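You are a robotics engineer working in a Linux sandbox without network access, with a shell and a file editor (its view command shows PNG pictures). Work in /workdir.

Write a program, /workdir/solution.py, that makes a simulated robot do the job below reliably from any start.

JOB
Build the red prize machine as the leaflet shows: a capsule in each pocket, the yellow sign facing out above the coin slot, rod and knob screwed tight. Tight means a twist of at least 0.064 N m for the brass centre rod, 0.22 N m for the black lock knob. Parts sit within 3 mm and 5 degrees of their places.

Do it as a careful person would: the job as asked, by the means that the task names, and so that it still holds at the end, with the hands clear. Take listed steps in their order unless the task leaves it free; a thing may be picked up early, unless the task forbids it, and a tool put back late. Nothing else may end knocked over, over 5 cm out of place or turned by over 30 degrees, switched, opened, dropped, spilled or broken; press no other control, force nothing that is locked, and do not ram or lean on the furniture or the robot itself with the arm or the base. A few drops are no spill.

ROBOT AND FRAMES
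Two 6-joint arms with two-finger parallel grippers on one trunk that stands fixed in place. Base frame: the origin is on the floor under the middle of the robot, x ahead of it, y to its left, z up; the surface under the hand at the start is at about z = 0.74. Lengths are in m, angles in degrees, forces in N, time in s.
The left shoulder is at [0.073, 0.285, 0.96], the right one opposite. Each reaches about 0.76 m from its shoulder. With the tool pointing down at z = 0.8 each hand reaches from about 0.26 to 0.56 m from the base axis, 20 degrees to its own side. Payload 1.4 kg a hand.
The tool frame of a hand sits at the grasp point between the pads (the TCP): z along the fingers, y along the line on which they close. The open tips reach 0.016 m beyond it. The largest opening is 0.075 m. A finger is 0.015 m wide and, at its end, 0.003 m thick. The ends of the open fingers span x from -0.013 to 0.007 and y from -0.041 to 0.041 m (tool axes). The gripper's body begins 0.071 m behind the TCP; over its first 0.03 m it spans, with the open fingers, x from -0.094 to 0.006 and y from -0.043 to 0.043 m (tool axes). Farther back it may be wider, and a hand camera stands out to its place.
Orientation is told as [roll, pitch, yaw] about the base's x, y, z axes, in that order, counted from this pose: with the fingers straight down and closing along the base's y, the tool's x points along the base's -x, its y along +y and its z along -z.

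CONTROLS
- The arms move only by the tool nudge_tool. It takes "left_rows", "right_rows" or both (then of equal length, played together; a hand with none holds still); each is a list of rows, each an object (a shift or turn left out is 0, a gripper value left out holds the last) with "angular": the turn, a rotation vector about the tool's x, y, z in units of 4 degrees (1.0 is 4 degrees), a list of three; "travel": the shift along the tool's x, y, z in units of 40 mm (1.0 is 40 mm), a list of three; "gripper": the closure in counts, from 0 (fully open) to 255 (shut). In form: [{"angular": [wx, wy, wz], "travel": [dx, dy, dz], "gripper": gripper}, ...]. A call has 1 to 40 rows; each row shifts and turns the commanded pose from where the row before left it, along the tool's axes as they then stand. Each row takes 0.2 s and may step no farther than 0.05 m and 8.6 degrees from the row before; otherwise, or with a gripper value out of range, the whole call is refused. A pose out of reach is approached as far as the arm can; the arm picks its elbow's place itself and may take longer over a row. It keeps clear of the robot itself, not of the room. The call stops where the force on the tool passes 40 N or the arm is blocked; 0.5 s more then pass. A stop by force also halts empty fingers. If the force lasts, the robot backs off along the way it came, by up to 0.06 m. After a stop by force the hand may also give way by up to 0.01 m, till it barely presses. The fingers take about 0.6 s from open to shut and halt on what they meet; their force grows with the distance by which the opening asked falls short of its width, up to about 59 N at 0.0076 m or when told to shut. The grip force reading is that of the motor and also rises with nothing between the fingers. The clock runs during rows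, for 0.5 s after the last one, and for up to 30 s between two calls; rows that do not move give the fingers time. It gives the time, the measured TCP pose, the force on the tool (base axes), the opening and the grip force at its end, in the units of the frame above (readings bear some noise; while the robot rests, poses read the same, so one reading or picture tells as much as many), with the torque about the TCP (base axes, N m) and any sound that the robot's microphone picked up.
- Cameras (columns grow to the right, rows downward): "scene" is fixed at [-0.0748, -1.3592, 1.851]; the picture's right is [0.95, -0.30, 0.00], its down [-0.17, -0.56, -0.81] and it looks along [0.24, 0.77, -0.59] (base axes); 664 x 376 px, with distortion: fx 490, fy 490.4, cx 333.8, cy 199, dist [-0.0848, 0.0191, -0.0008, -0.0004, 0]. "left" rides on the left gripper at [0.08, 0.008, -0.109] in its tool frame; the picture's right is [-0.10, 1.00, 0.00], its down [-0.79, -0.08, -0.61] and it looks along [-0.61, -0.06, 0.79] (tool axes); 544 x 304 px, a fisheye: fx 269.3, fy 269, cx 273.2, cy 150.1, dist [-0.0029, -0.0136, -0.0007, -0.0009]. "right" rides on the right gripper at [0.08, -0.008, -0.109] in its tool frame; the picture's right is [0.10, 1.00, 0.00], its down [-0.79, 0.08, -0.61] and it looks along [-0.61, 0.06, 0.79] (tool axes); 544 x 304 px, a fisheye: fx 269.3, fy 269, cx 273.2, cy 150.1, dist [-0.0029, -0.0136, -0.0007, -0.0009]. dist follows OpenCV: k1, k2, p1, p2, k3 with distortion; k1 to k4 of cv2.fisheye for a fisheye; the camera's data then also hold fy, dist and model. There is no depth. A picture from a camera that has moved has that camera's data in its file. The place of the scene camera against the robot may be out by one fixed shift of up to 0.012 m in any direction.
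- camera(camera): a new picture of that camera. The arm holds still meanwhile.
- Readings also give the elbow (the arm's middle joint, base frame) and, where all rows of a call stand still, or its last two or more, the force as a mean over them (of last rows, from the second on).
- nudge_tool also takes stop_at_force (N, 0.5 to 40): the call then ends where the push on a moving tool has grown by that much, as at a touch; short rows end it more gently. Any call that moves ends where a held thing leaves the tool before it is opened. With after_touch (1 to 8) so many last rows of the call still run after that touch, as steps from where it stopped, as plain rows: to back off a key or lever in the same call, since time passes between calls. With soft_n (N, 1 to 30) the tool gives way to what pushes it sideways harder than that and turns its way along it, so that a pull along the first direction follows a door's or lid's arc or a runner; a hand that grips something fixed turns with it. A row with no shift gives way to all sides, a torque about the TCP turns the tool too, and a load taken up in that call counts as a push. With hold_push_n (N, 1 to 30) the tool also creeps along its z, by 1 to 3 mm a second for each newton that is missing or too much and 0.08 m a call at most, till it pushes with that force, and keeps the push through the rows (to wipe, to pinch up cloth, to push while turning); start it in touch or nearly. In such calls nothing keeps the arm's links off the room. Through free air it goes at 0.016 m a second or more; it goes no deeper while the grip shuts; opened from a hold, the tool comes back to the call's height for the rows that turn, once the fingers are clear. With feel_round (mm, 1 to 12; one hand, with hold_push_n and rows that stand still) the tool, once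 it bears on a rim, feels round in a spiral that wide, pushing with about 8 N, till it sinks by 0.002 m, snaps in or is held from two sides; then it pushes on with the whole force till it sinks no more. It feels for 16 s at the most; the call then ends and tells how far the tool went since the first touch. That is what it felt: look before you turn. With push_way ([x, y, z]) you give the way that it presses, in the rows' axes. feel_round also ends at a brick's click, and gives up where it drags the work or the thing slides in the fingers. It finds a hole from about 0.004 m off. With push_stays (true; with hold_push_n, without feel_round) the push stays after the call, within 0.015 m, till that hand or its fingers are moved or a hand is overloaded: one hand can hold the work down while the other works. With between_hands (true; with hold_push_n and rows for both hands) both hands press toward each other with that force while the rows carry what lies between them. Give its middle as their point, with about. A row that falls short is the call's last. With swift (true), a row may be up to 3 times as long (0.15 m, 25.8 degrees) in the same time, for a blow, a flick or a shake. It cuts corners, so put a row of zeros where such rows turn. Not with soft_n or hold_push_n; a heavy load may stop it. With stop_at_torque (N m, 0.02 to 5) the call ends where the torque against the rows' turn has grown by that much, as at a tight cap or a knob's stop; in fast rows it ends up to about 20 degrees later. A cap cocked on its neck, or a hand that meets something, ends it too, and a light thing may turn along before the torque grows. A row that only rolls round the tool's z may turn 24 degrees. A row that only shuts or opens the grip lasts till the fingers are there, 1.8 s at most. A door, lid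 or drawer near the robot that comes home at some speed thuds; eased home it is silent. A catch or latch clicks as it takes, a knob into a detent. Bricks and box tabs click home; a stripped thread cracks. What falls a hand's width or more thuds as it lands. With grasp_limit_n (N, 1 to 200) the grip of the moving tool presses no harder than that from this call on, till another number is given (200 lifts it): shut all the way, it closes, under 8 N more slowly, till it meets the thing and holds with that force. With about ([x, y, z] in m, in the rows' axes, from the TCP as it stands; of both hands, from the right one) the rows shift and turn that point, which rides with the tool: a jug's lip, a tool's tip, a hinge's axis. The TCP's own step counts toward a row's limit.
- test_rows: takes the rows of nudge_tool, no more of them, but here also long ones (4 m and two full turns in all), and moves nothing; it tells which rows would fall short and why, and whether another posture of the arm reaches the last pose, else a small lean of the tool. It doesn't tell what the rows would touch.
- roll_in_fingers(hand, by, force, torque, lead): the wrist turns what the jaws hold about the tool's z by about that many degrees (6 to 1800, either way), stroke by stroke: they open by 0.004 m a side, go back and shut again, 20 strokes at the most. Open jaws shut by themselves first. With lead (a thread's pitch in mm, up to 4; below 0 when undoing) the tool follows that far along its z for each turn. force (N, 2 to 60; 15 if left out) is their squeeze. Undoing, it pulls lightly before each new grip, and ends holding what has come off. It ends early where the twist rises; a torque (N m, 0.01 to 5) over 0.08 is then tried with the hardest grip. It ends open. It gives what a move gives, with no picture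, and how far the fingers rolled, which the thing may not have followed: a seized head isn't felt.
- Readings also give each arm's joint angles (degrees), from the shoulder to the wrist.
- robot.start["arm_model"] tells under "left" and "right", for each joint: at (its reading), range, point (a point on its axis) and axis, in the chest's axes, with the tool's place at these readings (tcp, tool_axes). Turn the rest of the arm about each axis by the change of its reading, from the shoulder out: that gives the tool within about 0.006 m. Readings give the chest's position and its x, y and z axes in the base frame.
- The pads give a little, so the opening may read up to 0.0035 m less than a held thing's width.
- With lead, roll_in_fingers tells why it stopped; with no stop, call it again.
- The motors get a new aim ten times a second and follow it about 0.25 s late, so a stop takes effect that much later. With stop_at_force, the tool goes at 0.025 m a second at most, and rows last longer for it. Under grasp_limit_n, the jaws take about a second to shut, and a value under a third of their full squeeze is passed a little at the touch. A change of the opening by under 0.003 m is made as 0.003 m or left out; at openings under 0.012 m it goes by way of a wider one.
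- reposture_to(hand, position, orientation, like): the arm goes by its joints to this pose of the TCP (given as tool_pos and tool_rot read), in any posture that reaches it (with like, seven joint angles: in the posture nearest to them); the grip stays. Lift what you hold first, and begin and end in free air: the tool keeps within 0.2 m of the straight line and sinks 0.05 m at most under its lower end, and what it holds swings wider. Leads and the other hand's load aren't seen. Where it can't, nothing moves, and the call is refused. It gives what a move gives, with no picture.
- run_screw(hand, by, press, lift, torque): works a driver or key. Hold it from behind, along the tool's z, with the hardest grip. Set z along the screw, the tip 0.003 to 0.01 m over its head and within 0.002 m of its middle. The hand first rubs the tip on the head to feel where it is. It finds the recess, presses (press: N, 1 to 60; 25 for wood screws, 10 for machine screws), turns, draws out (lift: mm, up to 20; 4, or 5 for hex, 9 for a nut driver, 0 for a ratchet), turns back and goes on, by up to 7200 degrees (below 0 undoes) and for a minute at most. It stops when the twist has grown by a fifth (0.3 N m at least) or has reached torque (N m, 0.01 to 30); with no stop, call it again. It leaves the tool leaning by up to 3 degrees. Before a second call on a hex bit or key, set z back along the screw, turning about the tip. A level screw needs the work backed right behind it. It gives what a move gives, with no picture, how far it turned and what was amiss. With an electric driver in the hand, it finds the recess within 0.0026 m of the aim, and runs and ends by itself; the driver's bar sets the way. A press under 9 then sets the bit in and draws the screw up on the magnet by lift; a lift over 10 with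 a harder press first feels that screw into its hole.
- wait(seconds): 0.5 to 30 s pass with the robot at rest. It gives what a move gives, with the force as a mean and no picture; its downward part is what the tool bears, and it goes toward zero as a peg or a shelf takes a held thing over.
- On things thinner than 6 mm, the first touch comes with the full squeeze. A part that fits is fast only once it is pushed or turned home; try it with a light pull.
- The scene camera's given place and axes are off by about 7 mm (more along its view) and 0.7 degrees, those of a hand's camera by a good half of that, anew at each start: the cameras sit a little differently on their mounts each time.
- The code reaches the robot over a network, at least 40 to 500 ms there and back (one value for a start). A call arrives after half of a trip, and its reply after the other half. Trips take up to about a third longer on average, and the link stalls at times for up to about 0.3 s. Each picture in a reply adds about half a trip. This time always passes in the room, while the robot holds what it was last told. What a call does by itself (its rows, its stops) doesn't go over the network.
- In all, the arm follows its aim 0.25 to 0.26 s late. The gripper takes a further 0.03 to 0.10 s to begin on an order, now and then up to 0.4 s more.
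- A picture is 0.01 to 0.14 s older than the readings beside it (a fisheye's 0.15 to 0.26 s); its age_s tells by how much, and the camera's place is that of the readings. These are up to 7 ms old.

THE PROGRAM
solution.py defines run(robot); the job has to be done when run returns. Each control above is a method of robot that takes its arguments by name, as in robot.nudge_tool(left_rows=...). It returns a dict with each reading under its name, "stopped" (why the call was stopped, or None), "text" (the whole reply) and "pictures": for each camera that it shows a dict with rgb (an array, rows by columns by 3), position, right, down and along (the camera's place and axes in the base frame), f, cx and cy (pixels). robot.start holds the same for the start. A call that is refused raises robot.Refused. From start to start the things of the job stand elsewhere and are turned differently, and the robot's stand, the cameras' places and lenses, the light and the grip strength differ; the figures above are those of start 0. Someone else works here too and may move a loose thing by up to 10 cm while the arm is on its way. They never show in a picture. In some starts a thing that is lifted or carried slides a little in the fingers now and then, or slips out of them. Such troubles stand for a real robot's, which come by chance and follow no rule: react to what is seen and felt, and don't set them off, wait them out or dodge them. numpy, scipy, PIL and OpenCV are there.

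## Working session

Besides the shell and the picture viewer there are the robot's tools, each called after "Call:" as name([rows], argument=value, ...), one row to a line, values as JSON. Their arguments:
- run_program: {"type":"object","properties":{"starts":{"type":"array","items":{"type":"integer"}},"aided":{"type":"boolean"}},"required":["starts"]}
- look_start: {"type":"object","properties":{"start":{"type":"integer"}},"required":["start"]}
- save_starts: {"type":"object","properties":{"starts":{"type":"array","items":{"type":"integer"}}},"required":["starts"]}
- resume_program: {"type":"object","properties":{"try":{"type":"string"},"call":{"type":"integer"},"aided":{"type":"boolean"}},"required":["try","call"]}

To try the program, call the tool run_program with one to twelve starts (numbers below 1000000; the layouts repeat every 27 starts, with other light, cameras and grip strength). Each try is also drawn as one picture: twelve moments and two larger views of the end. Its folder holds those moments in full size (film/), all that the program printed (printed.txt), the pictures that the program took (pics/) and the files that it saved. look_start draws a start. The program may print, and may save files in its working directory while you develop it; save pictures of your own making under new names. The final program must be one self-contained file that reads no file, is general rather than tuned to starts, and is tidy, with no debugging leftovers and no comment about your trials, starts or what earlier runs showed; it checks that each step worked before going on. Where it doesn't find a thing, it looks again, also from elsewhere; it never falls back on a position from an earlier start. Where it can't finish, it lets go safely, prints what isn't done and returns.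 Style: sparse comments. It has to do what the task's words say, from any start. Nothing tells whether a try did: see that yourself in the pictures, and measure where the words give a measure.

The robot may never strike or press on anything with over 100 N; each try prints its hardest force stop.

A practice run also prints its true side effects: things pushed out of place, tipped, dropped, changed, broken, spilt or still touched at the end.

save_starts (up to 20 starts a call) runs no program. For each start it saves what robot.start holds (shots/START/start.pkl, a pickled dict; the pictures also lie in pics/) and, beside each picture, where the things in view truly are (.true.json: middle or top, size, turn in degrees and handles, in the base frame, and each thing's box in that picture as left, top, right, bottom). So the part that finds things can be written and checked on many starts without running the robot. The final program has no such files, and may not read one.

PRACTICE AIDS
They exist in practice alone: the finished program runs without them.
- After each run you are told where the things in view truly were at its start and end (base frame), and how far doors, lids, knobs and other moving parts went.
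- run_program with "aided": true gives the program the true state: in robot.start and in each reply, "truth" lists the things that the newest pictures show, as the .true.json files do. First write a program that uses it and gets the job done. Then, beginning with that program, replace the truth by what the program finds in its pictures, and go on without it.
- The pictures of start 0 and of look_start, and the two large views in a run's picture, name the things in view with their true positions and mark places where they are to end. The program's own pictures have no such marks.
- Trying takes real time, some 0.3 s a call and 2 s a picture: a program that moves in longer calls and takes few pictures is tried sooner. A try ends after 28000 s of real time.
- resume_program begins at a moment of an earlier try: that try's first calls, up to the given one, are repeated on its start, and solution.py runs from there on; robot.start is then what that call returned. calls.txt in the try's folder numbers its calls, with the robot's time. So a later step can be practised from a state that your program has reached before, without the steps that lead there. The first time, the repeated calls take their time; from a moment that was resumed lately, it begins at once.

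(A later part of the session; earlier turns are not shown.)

```bash
cd /workdir && wc -l src/* && cat src/a_head.py src/b_kin.py
```

```text
   106 src/a_head.py
   139 src/b_kin.py
   363 src/c_vis.py
   102 src/c_wfind.py
    79 src/d_parts.py
    50 src/d_robot.py
   156 src/e_room.py
   264 src/f_rig.py
   132 src/g_find.py
   402 src/h_work.py
   214 src/i_move.py
   134 src/j_job.py
  2141 total
"""Builds the prize machine: wheel, capsules, rod, posts, panes, lid, knob.

Each arm is calibrated from pictures of the base. Parts are found and followed by fitting
their edges in the hand cameras' pictures, on the table, in the fingers and on the machine.
"""
import itertools
import math
import os
from collections import namedtuple
from contextlib import suppress

os.environ.setdefault("OPENBLAS_NUM_THREADS", "1")

import cv2
import numpy as np
from scipy.sparse import coo_matrix
from scipy.sparse.csgraph import dijkstra
from scipy.spatial.transform import Rotation

DEG = math.pi / 180
TABLE = 0.74
UP = np.array([0.0, 0.0, 1.0])
HANDS = ("left", "right")


class Trouble(Exception):
    """A step did not work."""


# ---------------------------------------------------------------- poses

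def frame(rot=None, pos=(0, 0, 0)):
    T = np.eye(4)
    if rot is not None:
        T[:3, :3] = rot
    T[:3, 3] = pos
    return T


def inverse(T):
    return frame(T[:3, :3].T, -T[:3, :3].T @ T[:3, 3])


def apply(T, points):
    return np.asarray(points) @ T[:3, :3].T + T[:3, 3]


def rotation(vector):
    return cv2.Rodrigues(np.array(vector, float))[0]


def rotvec(rot):
    return Rotation.from_matrix(rot).as_rotvec()


def shift(x=0.0, y=0.0, z=0.0):
    return frame(pos=(x, y, z))


def yawed(angle, pos=(0, 0, 0)):
    return frame(rotation(UP * angle), pos)


def pitched(angle):
    return frame(rotation([0, angle, 0]))


def nudged(T, twist, centre=None):
    """T shifted by twist[:3] and turned by twist[3:] about centre, in base axes."""
    centre = T[:3, 3] if centre is None else centre
    rot = rotation(twist[3:])
    return frame(rot, centre + twist[:3] - rot @ centre) @ T


def twist_between(A, B, centre=None):
    centre = A[:3, 3] if centre is None else centre
    D = B @ inverse(A)
    return np.r_[apply(D, centre) - centre, rotvec(D[:3, :3])]


def heading(T):
    return math.atan2(T[1, 0] - T[0, 1], T[0, 0] + T[1, 1])


def lean(T):
    return math.acos(min(1.0, max(-1.0, T[2, 2])))


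def wrap(angle, period=2 * math.pi):
    return (angle + period / 2) % period - period / 2


def unit(v):
    return v / (np.linalg.norm(v, axis=-1, keepdims=True) + 1e-12)


def skew(v):
    return np.array([[0, -v[2], v[1]], [v[2], 0, -v[0]], [-v[1], v[0], 0]])


def spread(*sigmas):
    """One-sigma twists (columns) from shifts in mm and turns in degrees."""
    return np.diag(np.array(sigmas, float) * np.repeat([0.001, DEG], 3))


DOWN = frame(np.diag([-1.0, 1.0, -1.0]))


# ---------------------------------------------------------------- kinematics

UPPER_ARM, FOREARM, FOREARM_RISE, WRIST = 0.264, 0.245, 0.06, 0.074
STRAIGHT = math.atan2(FOREARM_RISE, FOREARM)
SHOULDER = np.array([0.02, 0.96])
TCP_FROM_WRIST = np.array([0.044, 0.0, 0.1663])
JOINT_RANGE = np.radians([[-148, 173], [-88, 118], [2, 175], [-88, 88], [2, 178], [-118, 118]])
STIFFNESS = np.array([80.0, 80.0, 80.0, 10.0, 10.0, 10.0])
STICKING = np.radians([0.2, 0.5, -0.6, 0.35, 0.3, 0.3])
CAL_MEAN = np.r_[np.zeros(6), np.radians([0.4, 0.5, 0.2]), np.zeros(11)]
CAL_SIGMA = np.r_[np.radians([1.0, 0.8, 1.2, 3, 3, 4, 0.5, 0.4, 0.3]), [0.003] * 3, [0.3 * DEG] * 3,
                  0.01, 0.007, 0.004, [0.4 * DEG] * 2]


def about(axis, angles):
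    i, j = (axis + 1) % 3, (axis + 2) % 3
    rot = np.zeros(np.shape(angles) + (3, 3))
    rot[..., axis, axis] = 1
    rot[..., i, i] = rot[..., j, j] = np.cos(angles)
    rot[..., j, i] = np.sin(angles)
    rot[..., i, j] = -np.sin(angles)
    return rot


class Arm:
    """One arm. Joint angles are counted as on the right arm; cal holds how the readings err:
    six joint offsets, three sags, the camera's shift and turn, the arm's shift and lean."""

    def __init__(self, name):
        self.name = name
        self.side = 1 if name == "left" else -1
        self.foot = np.array([0.06, 0.3 * self.side, 0.0])
        self.range = JOINT_RANGE.copy()
        if self.side > 0:
            self.range[0] = -self.range[0, ::-1]
        self.cal = CAL_MEAN.copy()
        self.mounts = []
        self.joints = self.aim = self.command = self.mount = self.window = None
        self.held = self.grasp = self.source = None
        self.opening = 0.075
        self.lag = np.zeros(6)

    def chain(self, q):
        """The tool's pose, and the places of shoulder, elbow and both wrist joints."""
        swing = about(2, q[..., 0])
        out, pitch = swing[..., 0], q[..., 1] + q[..., 2]
        shoulder = self.foot + out * SHOULDER[0] + UP * SHOULDER[1]
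        elbow = shoulder + (swing @ about(1, q[..., 1]))[..., 2] * UPPER_ARM
        bend = elbow + swing @ about(1, pitch - math.pi / 2) @ [FOREARM, 0, FOREARM_RISE]
        rot = swing @ about(1, pitch + q[..., 3] - math.pi)
        wrist = bend - rot[..., 2] * WRIST
        T = np.zeros(q.shape[:-1] + (4, 4))
        T[..., :3, :3] = rot @ about(0, math.pi / 2 - q[..., 4]) @ about(2, -q[..., 5]) @ DOWN[:3, :3]
        T[..., :3, 3] = wrist + T[..., :3, :3] @ TCP_FROM_WRIST
        T[..., 3, 3] = 1
        return T, np.stack([shoulder, elbow, bend, wrist], -2)

    def forward(self, q):
        return self.chain(q)[0]

    def backward(self, T):
        """Joint angles for poses; NaN where the arm is too short."""
        wrist = T[..., :3, 3] - T[..., :3, :3] @ TCP_FROM_WRIST - self.foot
        swing = np.arctan2(wrist[..., 1], wrist[..., 0])
        rot = about(2, -swing) @ T[..., :3, :3] @ DOWN[:3, :3]
        sway = np.arcsin(np.clip(rot[..., 1, 2], -1, 1))
        pitch = np.arctan2(rot[..., 0, 2], rot[..., 2, 2])
        roll = np.arctan2(-rot[..., 1, 0], rot[..., 1, 1])
        r = np.hypot(wrist[..., 0], wrist[..., 1]) + WRIST * np.sin(pitch) - SHOULDER[0]
        z = wrist[..., 2] + WRIST * np.cos(pitch) - SHOULDER[1]
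        fore, span = math.hypot(FOREARM, FOREARM_RISE), np.hypot(r, z)
        with np.errstate(invalid="ignore"):
            fold = np.arccos((span ** 2 - UPPER_ARM ** 2 - fore ** 2) / (2 * UPPER_ARM * fore))
        lift = np.arctan2(r, z) - np.arctan2(fore * np.sin(fold), UPPER_ARM + fore * np.cos(fold))
        elbow = fold + STRAIGHT
        bend = wrap(pitch + math.pi - lift - elbow)
        return np.stack([swing, lift, elbow, bend, math.pi / 2 + sway, roll], -1)

    def error(self, q, cal=None):
        cal = self.cal if cal is None else cal
        pitch = q[..., 1] + q[..., 2] + q[..., 3] - math.pi
        error = np.zeros(q.shape) + cal[:6]
        error[..., 1] += cal[6] * np.sin(q[..., 1])
        error[..., 3] -= cal[7] * np.sin(pitch)
        error[..., 4] += cal[8] * np.cos(q[..., 4])
        return error

    def stand(self, cal=None):
        cal = self.cal if cal is None else cal
        return nudged(np.eye(4), np.r_[cal[15:], 0], self.foot + UP * SHOULDER[1])

    def tool(self, q=None, cal=None):
        """Where the tool truly is at these readings."""
        q = self.joints if q is None else q
        return self.stand(cal) @ self.forward(q + self.error(q, cal))

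    def solve(self, T):
        """The readings at which the tool truly is at T."""
        q = self.backward(inverse(self.stand()) @ T)
        return q - self.error(q - self.cal[:6])

    def margin(self, q):
        """Degrees to the nearest joint stop, 1.5 mm of spare reach counting as one; negative out of reach."""
        spare = 129 * (1 - np.cos(np.maximum(q[..., 2] - STRAIGHT, 0))) - 1.5
        stops = np.minimum(q - self.range[:, 0], self.range[:, 1] - q).min(-1) / DEG
        return np.nan_to_num(np.minimum(stops, spare / 1.5), nan=-90.0)

    def lens(self, cal=None):
        """The camera's pose in the tool frame."""
        cal = self.cal if cal is None else cal
        return self.mount @ frame(rotation(cal[12:15]), cal[9:12])

    def note_mount(self, mount):
        self.mounts.append(twist_between(self.mount, mount) if self.mounts else np.zeros(6))
        step = self.mounts[-1] / len(self.mounts)
        self.mount = mount if self.mount is None else nudged(self.mount, step)

    def jacobian(self, q, centre):
        """The tool's twist about centre for a radian of each joint (columns)."""
        T = self.tool(q + 1e-5 * np.eye(7, 6))
        rates = (T[:6] @ inverse(T[6]) - np.eye(4)) / 1e-5
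        return np.vstack([(rates @ np.r_[centre, 1])[:, :3].T, rates[:, 2, 1], rates[:, 0, 2], rates[:, 1, 0]])

    def play(self, q, centre):
        """One-sigma twists about centre by which the hand may lie off its calibrated pose."""
        turns = self.jacobian(q, centre) * np.radians([0.1, 0.08, 0.1, 0.25, 0.25, 0.3])
        return np.hstack([turns, spread(0.4, 0.4, 0.4, 0.05, 0.05, 0.05)])

    def strain(self, q, centre, force, torque=(0, 0, 0)):
        """How far beyond q the joints must aim for the tool to exert this at centre."""
        return self.jacobian(q, centre).T @ np.r_[force, torque] / STIFFNESS

    def burden(self, q):
        """How far beyond q the joints must aim to bear the held part."""
        if not self.held:
            return np.zeros(6)
        return self.strain(q, apply(self.tool(q) @ self.grasp, self.held.shape.middle), UP * self.held.shape.weight)
```

```bash
cd /workdir && cat src/c_vis.py src/d_parts.py
```

```text
# ---------------------------------------------------------------- shapes

def line(a, b, step=0.004):
    """Edge samples: rows of a point and the edge's direction."""
    a, b = np.array(a, float), np.array(b, float)
    n = max(2, round(np.linalg.norm(b - a) / step))
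    along = (np.arange(n)[:, None] + 1) / (n + 1)
    return np.hstack([a + (b - a) * along, np.tile(unit(b - a), (n, 1))])


def outline(corners, step=0.004):
    return np.vstack([line(a, b, step) for a, b in zip(corners, corners[1:] + corners[:1])])


def rectangle(hx, hy, z, step=0.004, x=0.0, y=0.0):
    return outline([(x - hx, y - hy, z), (x + hx, y - hy, z), (x + hx, y + hy, z), (x - hx, y + hy, z)], step)


def uprights(hx, hy, z0, z1, step=0.004):
    return np.vstack([line((x, y, z0), (x, y, z1), step) for x in (-hx, hx) for y in (-hy, hy)])


def circle(radius, z, step=0.003, x=0.0, y=0.0):
    a = np.linspace(0, 2 * math.pi, max(8, round(2 * math.pi * radius / step)), endpoint=False)
    return np.c_[x + radius * np.cos(a), y + radius * np.sin(a), z + 0 * a, -np.sin(a), np.cos(a), 0 * a]


class Box:
    def __init__(self, hx, hy, z0, z1, x=0.0, y=0.0, clear=False):
        self.centre = np.array([x, y, (z0 + z1) / 2])
        self.half = np.array([hx, hy, (z1 - z0) / 2])
        self.clear = clear

    def distance(self, points):
        d = np.abs(points - self.centre) - self.half
        return np.linalg.norm(np.maximum(d, 0), axis=-1) + np.minimum(d.max(-1), 0)

    def hides(self, eye, points, grow):
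        d = points - eye
        d[np.abs(d) < 1e-9] = 1e-9
        a, b = (self.centre - self.half - grow - eye) / d, (self.centre + self.half + grow - eye) / d
        near, far = np.minimum(a, b).max(1), np.maximum(a, b).min(1)
        return (near < far) & (near < 1) & (far > 0)

    def contour(self, eye):
        return np.zeros((0, 6))

    def skin(self):
        steps = [np.linspace(-1, 1, 2 + int(h / 0.008)) for h in self.half]
        grid = np.array(list(itertools.product(*steps)))
        return self.centre + self.half * grid[(np.abs(grid) > 0.999).sum(1) > 1]


class Cylinder:
    def __init__(self, radius, z0, z1, sides=True, clear=False):
        self.radius, self.z0, self.z1, self.sides, self.clear = radius, z0, z1, sides, clear

    def distance(self, points):
        d = np.stack([np.hypot(points[..., 0], points[..., 1]) - self.radius,
                      np.maximum(self.z0 - points[..., 2], points[..., 2] - self.z1)], -1)
        return np.linalg.norm(np.maximum(d, 0), axis=-1) + np.minimum(d.max(-1), 0)

    def hides(self, eye, points, grow):
        d = points - eye
        d[np.abs(d) < 1e-9] = 1e-9
        a, b = (d[:, :2] ** 2).sum(1), d[:, :2] @ eye[:2]
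        disc = b * b - a * (eye[:2] @ eye[:2] - (self.radius + grow) ** 2)
        root = np.sqrt(np.maximum(disc, 0))
        low, high = (self.z0 - grow - eye[2]) / d[:, 2], (self.z1 + grow - eye[2]) / d[:, 2]
        near = np.maximum((-b - root) / a, np.minimum(low, high))
        far = np.minimum((-b + root) / a, np.maximum(low, high))
        return (disc > 0) & (near < far) & (near < 1) & (far > 0)

    def contour(self, eye):
        """The two lines along which the cylinder's side shows against what lies behind it."""
        away = math.hypot(eye[0], eye[1])
        if not self.sides:
            return np.zeros((0, 6))
        half = math.acos(min(1.0, self.radius / (away + 1e-9)))
        ends = [self.radius * np.array([math.cos(a), math.sin(a)])
                for a in math.atan2(eye[1], eye[0]) + np.array([-half, half])]
        return np.vstack([line((*e, self.z0), (*e, self.z1), 0.003) for e in ends])

    def skin(self):
        levels = np.linspace(self.z0, self.z1, 2 + int((self.z1 - self.z0) / 0.02))
        return np.vstack([circle(self.radius, z, 0.014)[:, :3] for z in levels])


class Shape:
    """Edges that show in pictures, and solids that hide them and must not be hit."""

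    def __init__(self, name, edges, solids, weight=0.0):
        self.name, self.edges, self.solids, self.weight = name, np.vstack(edges), solids, weight
        self.skin = np.vstack([solid.skin() for solid in solids])
        self.middle = (self.skin.min(0) + self.skin.max(0)) / 2
        self.size = np.linalg.norm(self.skin - self.middle, axis=1).max()
        self.height = self.skin[:, 2].max()
        rim = np.unique((self.skin * [1, 1, 0]).round(3), axis=0)
        self.foot = np.vstack([rim, 0.6 * rim[::3], 0.25 * rim[::8]])


class Body:
    """A thing on the table, or one that rides in a holder; seat is its pose there, slot the first one."""

    def __init__(self, shape, seat=None, holder=None):
        self.name, self.shape, self.holder = shape.name, shape, holder
        self.seat = self.slot = seat

    @property
    def pose(self):
        return self.holder.pose @ self.seat if self.holder else self.seat

    @pose.setter
    def pose(self, pose):
        self.seat = inverse(self.holder.pose) @ pose if self.holder else pose

    @property
    def pos(self):
        return self.pose[:3, 3]

    @property
    def middle(self):
        return apply(self.pose, self.shape.middle)

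    @property
    def skin(self):
        return apply(self.pose, self.shape.skin)

    def distance(self, points):
        local = apply(inverse(self.pose), points)
        return np.min([solid.distance(local) for solid in self.shape.solids], axis=0)

    def hides(self, eye, points, grow):
        back = inverse(self.pose)
        eye, points = apply(back, eye), apply(back, points)
        hidden = np.zeros(len(points), bool)
        for solid in self.shape.solids:
            if not solid.clear:
                hidden |= solid.hides(eye, points, grow)
        return hidden


# ---------------------------------------------------------------- pictures

class View:
    """A picture with its camera. Hand pictures also know the arm and what it hides."""

    def __init__(self, picture):
        self.rgb = picture["rgb"]
        self.image = cv2.GaussianBlur(self.rgb.astype(np.float32), (0, 0), 0.6)
        u, _, v = np.linalg.svd(np.array([picture["right"], picture["down"], picture["along"]]).T)
        self.pose = frame(u @ v, picture["position"])
        self.focal = np.array([picture["f"], picture["fy"]])
        self.centre = np.array([picture["cx"], picture["cy"]])
        self.dist = np.array(picture["dist"])
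        self.fisheye = picture["model"] == "fisheye"
        rows, cols = np.indices(self.rgb.shape[:2])
        rim = 1.06 * self.focal[0] if self.fisheye else np.inf
        self.blind = (np.hypot(cols - self.centre[0], rows - self.centre[1]) > rim).astype(np.uint8)
        self.arm = self.joints = self.hues = None

    @property
    def eye(self):
        return self.pose[:3, 3]

    def pixels(self, local):
        r = np.hypot(local[..., 0], local[..., 1]) + 1e-12
        k = self.dist
        if self.fisheye:
            t = np.minimum(np.arctan2(r, local[..., 2]), 1.5)
            bent = t * (1 + t * t * (k[0] + t * t * (k[1] + t * t * (k[2] + t * t * k[3]))))
        else:
            t = np.minimum(r / np.maximum(local[..., 2], 1e-6), 1.5)
            bent = t * (1 + t * t * (k[0] + t * t * k[1]))
        return local[..., :2] * (bent / r)[..., None] * self.focal + self.centre

    def project(self, points):
        return self.pixels((points - self.eye) @ self.pose[:3, :3])

    def blot(self, pieces, balls, grow):
        """Marks as hidden what lies behind convex pieces and balls."""
        mask = np.zeros_like(self.blind)
        for piece in pieces:
            local = (piece - self.eye) @ self.pose[:3, :3]
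            if local[:, 2].min() > 0.005:
                cv2.fillConvexPoly(mask, cv2.convexHull(self.pixels(local).round().astype(np.int32)), 1)
        for ball in balls:
            local = (ball[:3] - self.eye) @ self.pose[:3, :3]
            if local[2] > 0.005:
                radius = 1.1 * self.focal[0] * ball[3] / np.linalg.norm(local)
                cv2.circle(mask, self.pixels(local).round().astype(int).tolist(), int(radius), 1, -1)
        self.blind |= cv2.dilate(mask, cv2.getStructuringElement(cv2.MORPH_ELLIPSE, (2 * grow + 1,) * 2))

    def shows(self, uv):
        rows, cols = self.blind.shape
        u, v = np.round(uv[..., 0]).astype(int), np.round(uv[..., 1]).astype(int)
        inside = (u > 2) & (u < cols - 3) & (v > 2) & (v < rows - 3)
        return inside & (self.blind[v.clip(0, rows - 1), u.clip(0, cols - 1)] == 0)

    def sees(self, points, bodies=(), own=None):
        seen = self.shows(self.project(points))
        rays = points - self.eye
        depth = np.linalg.norm(rays, axis=1)
        for body in bodies:
            offset = body.middle - self.eye
            if (offset @ offset - (rays @ offset / depth) ** 2).min() < (body.shape.size + 0.03) ** 2:
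                seen &= ~body.hides(self.eye, points, -0.0003)
        if own is not None:
            seen &= ~own.hides(self.eye, points, -0.0003)
        return seen

    def colours(self, uv, image=None):
        grid = uv.reshape(-1, uv.shape[-2], 2).astype(np.float32)
        out = cv2.remap(self.image if image is None else image, grid, None, cv2.INTER_CUBIC,
                        borderMode=cv2.BORDER_REPLICATE)
        return out.reshape(uv.shape[:-1] + out.shape[2:])


class Trace:
    """A body's visible edge samples in a view, each with the picture's contrast across it."""
    STEP = 0.5

    def __init__(self, view, body, others):
        self.view, self.body = view, body
        eye = apply(inverse(body.pose), view.eye)
        samples = np.vstack([body.shape.edges] + [s.contour(eye) for s in body.shape.solids])
        points, tangents = apply(body.pose, samples[:, :3]), samples[:, 3:] @ body.pose[:3, :3].T
        uv = view.project(points)
        run = view.project(points + 1e-4 * tangents) - uv
        scale = 1e-4 * view.focal[0] / np.linalg.norm(points - view.eye, axis=1)
        keep = view.sees(points, [b for b in others if b is not body], body)
        keep &= np.linalg.norm(run, axis=1) > 0.15 * scale
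        self.local, self.points, self.uv, self.run = samples[keep, :3], points[keep], uv[keep], unit(run[keep])
        self.normal = self.run[:, ::-1] * [1, -1]
        self.count = int(keep.sum())
        self.slope = np.stack([((view.project(self.points + 1e-5 * axis) - self.uv) * self.normal).sum(1)
                               for axis in np.eye(3)], 1) / 1e-5

    def motion(self, centre):
        """Pixels across each edge for a twist of the body about centre."""
        return np.hstack([self.slope, np.cross(self.points - centre, self.slope)])

    def scan(self, reach):
        offsets = np.arange(-reach - 1, reach + 1) * self.STEP
        offsets = np.r_[offsets, offsets[-1] + self.STEP]
        middle = self.uv[:, None] + offsets[None, :, None] * self.normal[:, None]
        before, on, after = (self.view.colours(middle + a * self.run[:, None]) for a in (-1, 0, 1))
        mean = (before + on + after) / 3
        across = np.linalg.norm(mean[:, 2:] - mean[:, :-2], axis=-1)
        lengthwise = np.linalg.norm(after - before, axis=-1)[:, 1:-1] / 2
        contrast = np.maximum(across - lengthwise, 0) / (1.5 + 0.015 * mean[:, 1:-1].mean(-1))
        a, b, c = across[:, :-2], across[:, 1:-1], across[:, 2:]
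        self.peaks = np.zeros(across.shape, np.float32)
        self.peaks[:, 1:-1] = (b >= a) & (b > c)
        self.peaks *= contrast ** 2 / (contrast ** 2 + 4) * self.view.shows(middle[:, 1:-1])
        self.places = np.tile(offsets[1:-1], (self.count, 1))
        self.places[:, 1:-1] += np.clip(0.5 * (a - c) / np.minimum(a - 2 * b + c, -1e-6), -1, 1) * self.STEP


def sift(peaks, motion, rng, draws=600):
    """Cross-entropy search for the unit-normal step that lays most samples on edges."""
    count, dof = motion.shape
    reach = peaks.shape[1] // 2
    rows = np.arange(count)[:, None] * peaks.shape[1]
    mean, root = np.zeros(dof), np.eye(dof)
    motion = (motion / Trace.STEP).astype(np.float32)
    for _ in range(14):
        blur = max(1.2, 0.3 * float(np.sqrt(((motion @ root) ** 2).sum(1).mean())))
        kernel = np.exp(-0.5 * (np.arange(-int(3 * blur), int(3 * blur) + 1) / blur) ** 2)
        field = 1 - np.exp(-1.5 * cv2.filter2D(peaks, -1, kernel[None], borderType=cv2.BORDER_CONSTANT))
        field[:, [0, -1]] = 0
        steps = mean + rng.standard_normal((draws, dof)) @ root.T
        index = (motion @ steps.T.astype(np.float32) + reach + 0.5).clip(0, 2 * reach).astype(np.int32)
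        score = field.ravel()[rows + index].sum(0) - 0.4 * (steps ** 2).sum(1)
        best = steps[np.argsort(-score)[:draws // 12]]
        mean = best.mean(0)
        root = np.linalg.cholesky(0.8 * np.cov(best.T).reshape(dof, dof) + 0.2 * root @ root.T)
        if blur == 1.2 and np.sqrt(((motion @ root) ** 2).sum(1).mean()) < 1.5:
            break
    return mean


def pull(peaks, places, moved, width):
    """For each sample: how far its edge is, and how surely it has one."""
    gap = places - moved[:, None]
    weight = peaks * np.exp(-0.5 * (gap / width) ** 2)
    total = weight.sum(1)
    return (weight * gap).sum(1) / (total + 1e-9), total / (total + 0.15)


class Fit:
    """Moves cameras and bodies, each within its one-sigma twists, till the edges match.

    free maps a view or a body to its twists about its eye or middle. Bodies that are
    seen but not free stand still and so hold the cameras."""
    NOISE = 0.9

    def __init__(self, views, bodies, free, others=(), seed=0):
        self.views, self.bodies = views, bodies
        self.others = list(dict.fromkeys(list(bodies) + list(others)))
        self.items = {}
        dof = 0
        for item, twists in free.items():
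            twists = twists[:, np.abs(twists).sum(0) > 0]
            if twists.shape[1] > 6:
                twists = np.linalg.cholesky(twists @ twists.T)
            centre = (item.eye if isinstance(item, View) else item.middle).copy()
            self.items[item] = (slice(dof, dof + twists.shape[1]), twists, centre, item.pose.copy())
            dof += twists.shape[1]
        self.state = np.zeros(dof)
        self.cov = np.eye(dof)
        self.traces = []
        rng = np.random.default_rng(seed)
        for search in (True, False):
            self.round(rng if search else None)

    def round(self, rng):
        self.traces = [t for t in (Trace(v, b, self.others) for v in self.views for b in self.bodies) if t.count > 2]
        if not self.traces:
            return
        motion = np.vstack([self.motion(trace) for trace in self.traces])
        reach = 8 if rng is None else int(np.clip(3 * np.linalg.norm(motion, axis=1).max() + 2, 4, 45) / Trace.STEP)
        for trace in self.traces:
            trace.scan(reach)
        peaks, places = (np.vstack([getattr(t, name) for t in self.traces]) for name in ("peaks", "places"))
        step = np.zeros(len(self.state))
        if rng is not None and len(step):
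            some = slice(None, None, 1 + len(peaks) // 500)
            step = sift(peaks[some], motion[some], rng)
        for width in (1.2, 0.9, 0.7, 0.6, 0.5, 0.5):
            gap, sure = pull(peaks, places, motion @ step, width)
            weighted = motion.T * sure / self.NOISE ** 2
            self.cov = np.linalg.inv(weighted @ motion + np.eye(len(step)))
            step = step + self.cov @ (weighted @ gap - self.state - step)
        self.state += step
        for item, (span, twists, centre, start) in self.items.items():
            item.pose = nudged(start, twists @ self.state[span], centre)
        ends = np.cumsum([t.count for t in self.traces])[:-1]
        for trace, s, g in zip(self.traces, np.split(sure, ends), np.split(gap, ends)):
            trace.sure, trace.gap = s, g

    def motion(self, trace):
        rows = np.zeros((trace.count, len(self.state)))
        for item, sign in ((trace.body, 1), (trace.body.holder, 1), (trace.view, -1)):
            if item in self.items:
                span, twists, centre, _ = self.items[item]
                rows[:, span] = sign * trace.motion(centre + (twists @ self.state[span])[:3]) @ twists
        return rows

    def support(self, body, view=None):
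        """The share of the body's visible samples that lie on an edge, and how many these are."""
        sure = [t.sure for t in self.traces if body in (t.body, t.body.holder) and view in (None, t.view)]
        sure = np.concatenate(sure) if sure else np.zeros(1)
        return float(sure.mean() / 0.85), float(sure.sum() / 0.85)

    def shows(self, body, share=0.5, count=15):
        return all(np.greater(self.support(body), (share, count)))

    def undo(self):
        for item, (_, _, _, start) in self.items.items():
            item.pose = start


# ---------------------------------------------------------------- the kit (origins at the foot, z up)

DECK, DRIVE_TOP, CORNER, POCKET = 0.092, 0.102, 0.057, 0.03
QUARTERS = np.arange(4) * math.pi / 2
CORNERS = [(x, y) for x in (-CORNER, CORNER) for y in (-CORNER, CORNER)]


def grooved(z):
    side = [(-7, -7), (-2.2, -7), (-2.2, -3.7), (2.2, -3.7), (2.2, -7)]
    return outline([tuple(apply(yawed(a), (x / 1000, y / 1000, z))) for a in QUARTERS for x, y in side], 0.002)


def block(name, hx, hy, height):
    return Shape(name, [rectangle(hx, hy, height), rectangle(hx, hy, 0, 0.008)], [Box(hx, hy, 0, height)])


BASE = Shape("base", [rectangle(0.07, 0.07, DECK), rectangle(0.07, 0.07, 0.002, 0.006), uprights(0.07, 0.07, 0, DECK, 0.006),
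              rectangle(0.0112, 0.0112, DRIVE_TOP, 0.003), circle(0.004, DRIVE_TOP)]
             + [rectangle(0.0077, 0.0077, DECK, 0.003, x, y) for x, y in CORNERS],
             [Box(0.07, 0.07, 0, DECK), Box(0.011, 0.011, DECK, DRIVE_TOP),
              Box(0.034, 0.002, 0.002, 0.087, y=-0.072), Box(0.025, 0.011, 0.04, 0.07, y=-0.081)])
WHEEL = Shape("wheel", [circle(0.0493, 0.014), circle(0.0493, 0, 0.006), circle(0.012, 0.036), circle(0.0065, 0.036, 0.002)]
              + [circle(0.015, 0.014, 0.003, POCKET * math.cos(a), POCKET * math.sin(a)) for a in QUARTERS],
              [Cylinder(0.049, 0, 0.014, sides=False), Cylinder(0.012, 0.014, 0.036)], 0.9)
CAPSULE = Shape("capsule", [circle(0.014, 0.001, 0.002), circle(0.014, 0.0075, 0.002)],
                [Cylinder(0.014, 0, 0.0075), Cylinder(0.014, 0.0075, 0.024, clear=True),
                 Cylinder(0.009, 0.024, 0.033, sides=False, clear=True)], 0.1)
ROD = Shape("rod", [circle(0.0058, 0.12, 0.002), circle(0.0037, 0.133, 0.002), circle(0.0058, 0.008, 0.002)],
            [Cylinder(0.004, 0, 0.008), Cylinder(0.0059, 0.008, 0.12), Cylinder(0.004, 0.12, 0.133)], 1.1)
POST = Shape("post", [grooved(0.124), uprights(0.0069, 0.0069, 0, 0.124), rectangle(0.0069, 0.0069, 0, 0.002)],
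             [Box(0.0069, 0.0069, 0, 0.1234)], 0.55)
PANE_EDGES = [rectangle(0.053, 0.0015, 0.1), rectangle(0.053, 0.0015, 0.094), uprights(0.053, 0.0015, 0, 0.1, 0.008),
              line((-0.053, 0, 0), (0.053, 0, 0))]
PANE_SOLIDS = [Box(0.053, 0.0015, 0.094, 0.1), Box(0.053, 0.0015, 0, 0.094, clear=True)]
PANE = Shape("pane", PANE_EDGES, PANE_SOLIDS, 0.45)
SIGN = Shape("sign pane", PANE_EDGES + [outline([(x, -0.0017, z) for x, z in
                                    ((-0.0425, 0.046), (0.0425, 0.046), (0.0425, 0.087), (-0.0425, 0.087))])],
             PANE_SOLIDS + [Box(0.042, 0.0002, 0.0465, 0.0865, y=-0.0015)], 0.45)
LID = Shape("lid", [rectangle(0.07, 0.07, 0.0098), rectangle(0.07, 0.07, 0), circle(0.0166, 0.0275), circle(0.0064, 0.028, 0.002)],
            [Box(0.07, 0.07, 0, 0.0098), Cylinder(0.0168, 0.0098, 0.0275)], 3.0)
KNOB = Shape("knob", [circle(0.015, 0, 0.002), circle(0.015, 0.016), circle(0.0132, 0.0185, 0.002)],
             [Cylinder(0.015, 0, 0.016), Cylinder(0.0132, 0.016, 0.0185, sides=False)], 0.3)
POST_RACK = block("post rack", 0.096, 0.03, 0.035)
PANE_RACK = block("pane rack", 0.0663, 0.071, 0.022)
TRAY = block("capsule tray", 0.099, 0.0285, 0.011)

WARM = (WOOD, YELLOW)
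SLOTS = {POST_RACK: [(POST, shift(x, 0, 0.005)) for x in (-0.072, -0.036, 0, 0.036)] + [(ROD, shift(0.072, 0, 0.005))],
         PANE_RACK: [(SIGN, shift(0, -0.054, 0.005))] + [(PANE, shift(0, y, 0.005)) for y in (-0.018, 0.018, 0.054)],
         TRAY: [(CAPSULE, shift(x, 0, 0.004)) for x in (-0.0705, -0.0235, 0.0235, 0.0705)]}


def spots(radius, z, places):
    return np.vstack([circle(radius, z, 0.008, x, y) for x, y in places])


def bars(z, ys):
    return np.vstack([line((-0.055, y, z), (0.055, y, z), 0.018) for y in ys])


CAPSULE_ROW = [(x, 0) for x in (-0.0705, -0.0235, 0.0235, 0.0705)]
PATTERNS = {
    LID: Pattern(90, ((RED,), 1, rectangle(0.064, 0.064, 0.01, 0.016)), ((RED,), -1, rectangle(0.08, 0.08, 0.01, 0.02))),
    WHEEL: Pattern(90, ((WHITE,), 0.6, circle(0.046, 0.014, 0.014)), ((WHITE,), -0.6, circle(0.057, 0.014, 0.018)),
                   ((DARK, BLACK), 0.5, spots(0.009, 0.014, [(POCKET, 0), (0, POCKET), (-POCKET, 0), (0, -POCKET)])),
                   ((DARK, BLACK), -0.5, circle(0.046, 0.014, 0.014))),
    KNOB: Pattern(1, ((BLACK,), 0.5, circle(0.01, 0.014, 0.005)), ((BLACK, DARK), 0.5, circle(0.01, 0.014, 0.005)),
                  ((BLACK, DARK), -1, circle(0.026, 0.014, 0.012))),
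    TRAY: Pattern(180, (WARM, 1, spots(0.006, 0.018, CAPSULE_ROW)), (WARM, -0.6, rectangle(0.1, 0.025, 0.018, 0.02)),
                  (WARM, -0.4, spots(0.002, 0.018, [(-0.047, 0), (0, 0), (0.047, 0)]))),
    POST_RACK: Pattern(360, (WARM, 0.8, rectangle(0.09, 0.024, 0.035, 0.014)), (WARM, -0.8, rectangle(0.107, 0.041, 0.035, 0.018)),
                       ((GOLD,), 0.2, [(0.072, 0, 0.115)]), ((GOLD,), 0.2, [(0.072, 0, 0.07)])),
    PANE_RACK: Pattern(360, ((BLUE,), 0.7, bars(0.102, (-0.054, -0.018, 0.018, 0.054))), ((BLUE,), -0.4, bars(0.102, (-0.036, 0, 0.036))),
                       (WARM, 0.5, rectangle(0.06, 0.065, 0.022, 0.02)), (WARM, -0.5, rectangle(0.077, 0.082, 0.022, 0.022)),
                       ((GOLD,), 0.3, line((-0.045, -0.055, 0.072), (0.045, -0.055, 0.072), 0.018))),
}
PORTABLE = (WHEEL, KNOB, LID)
```

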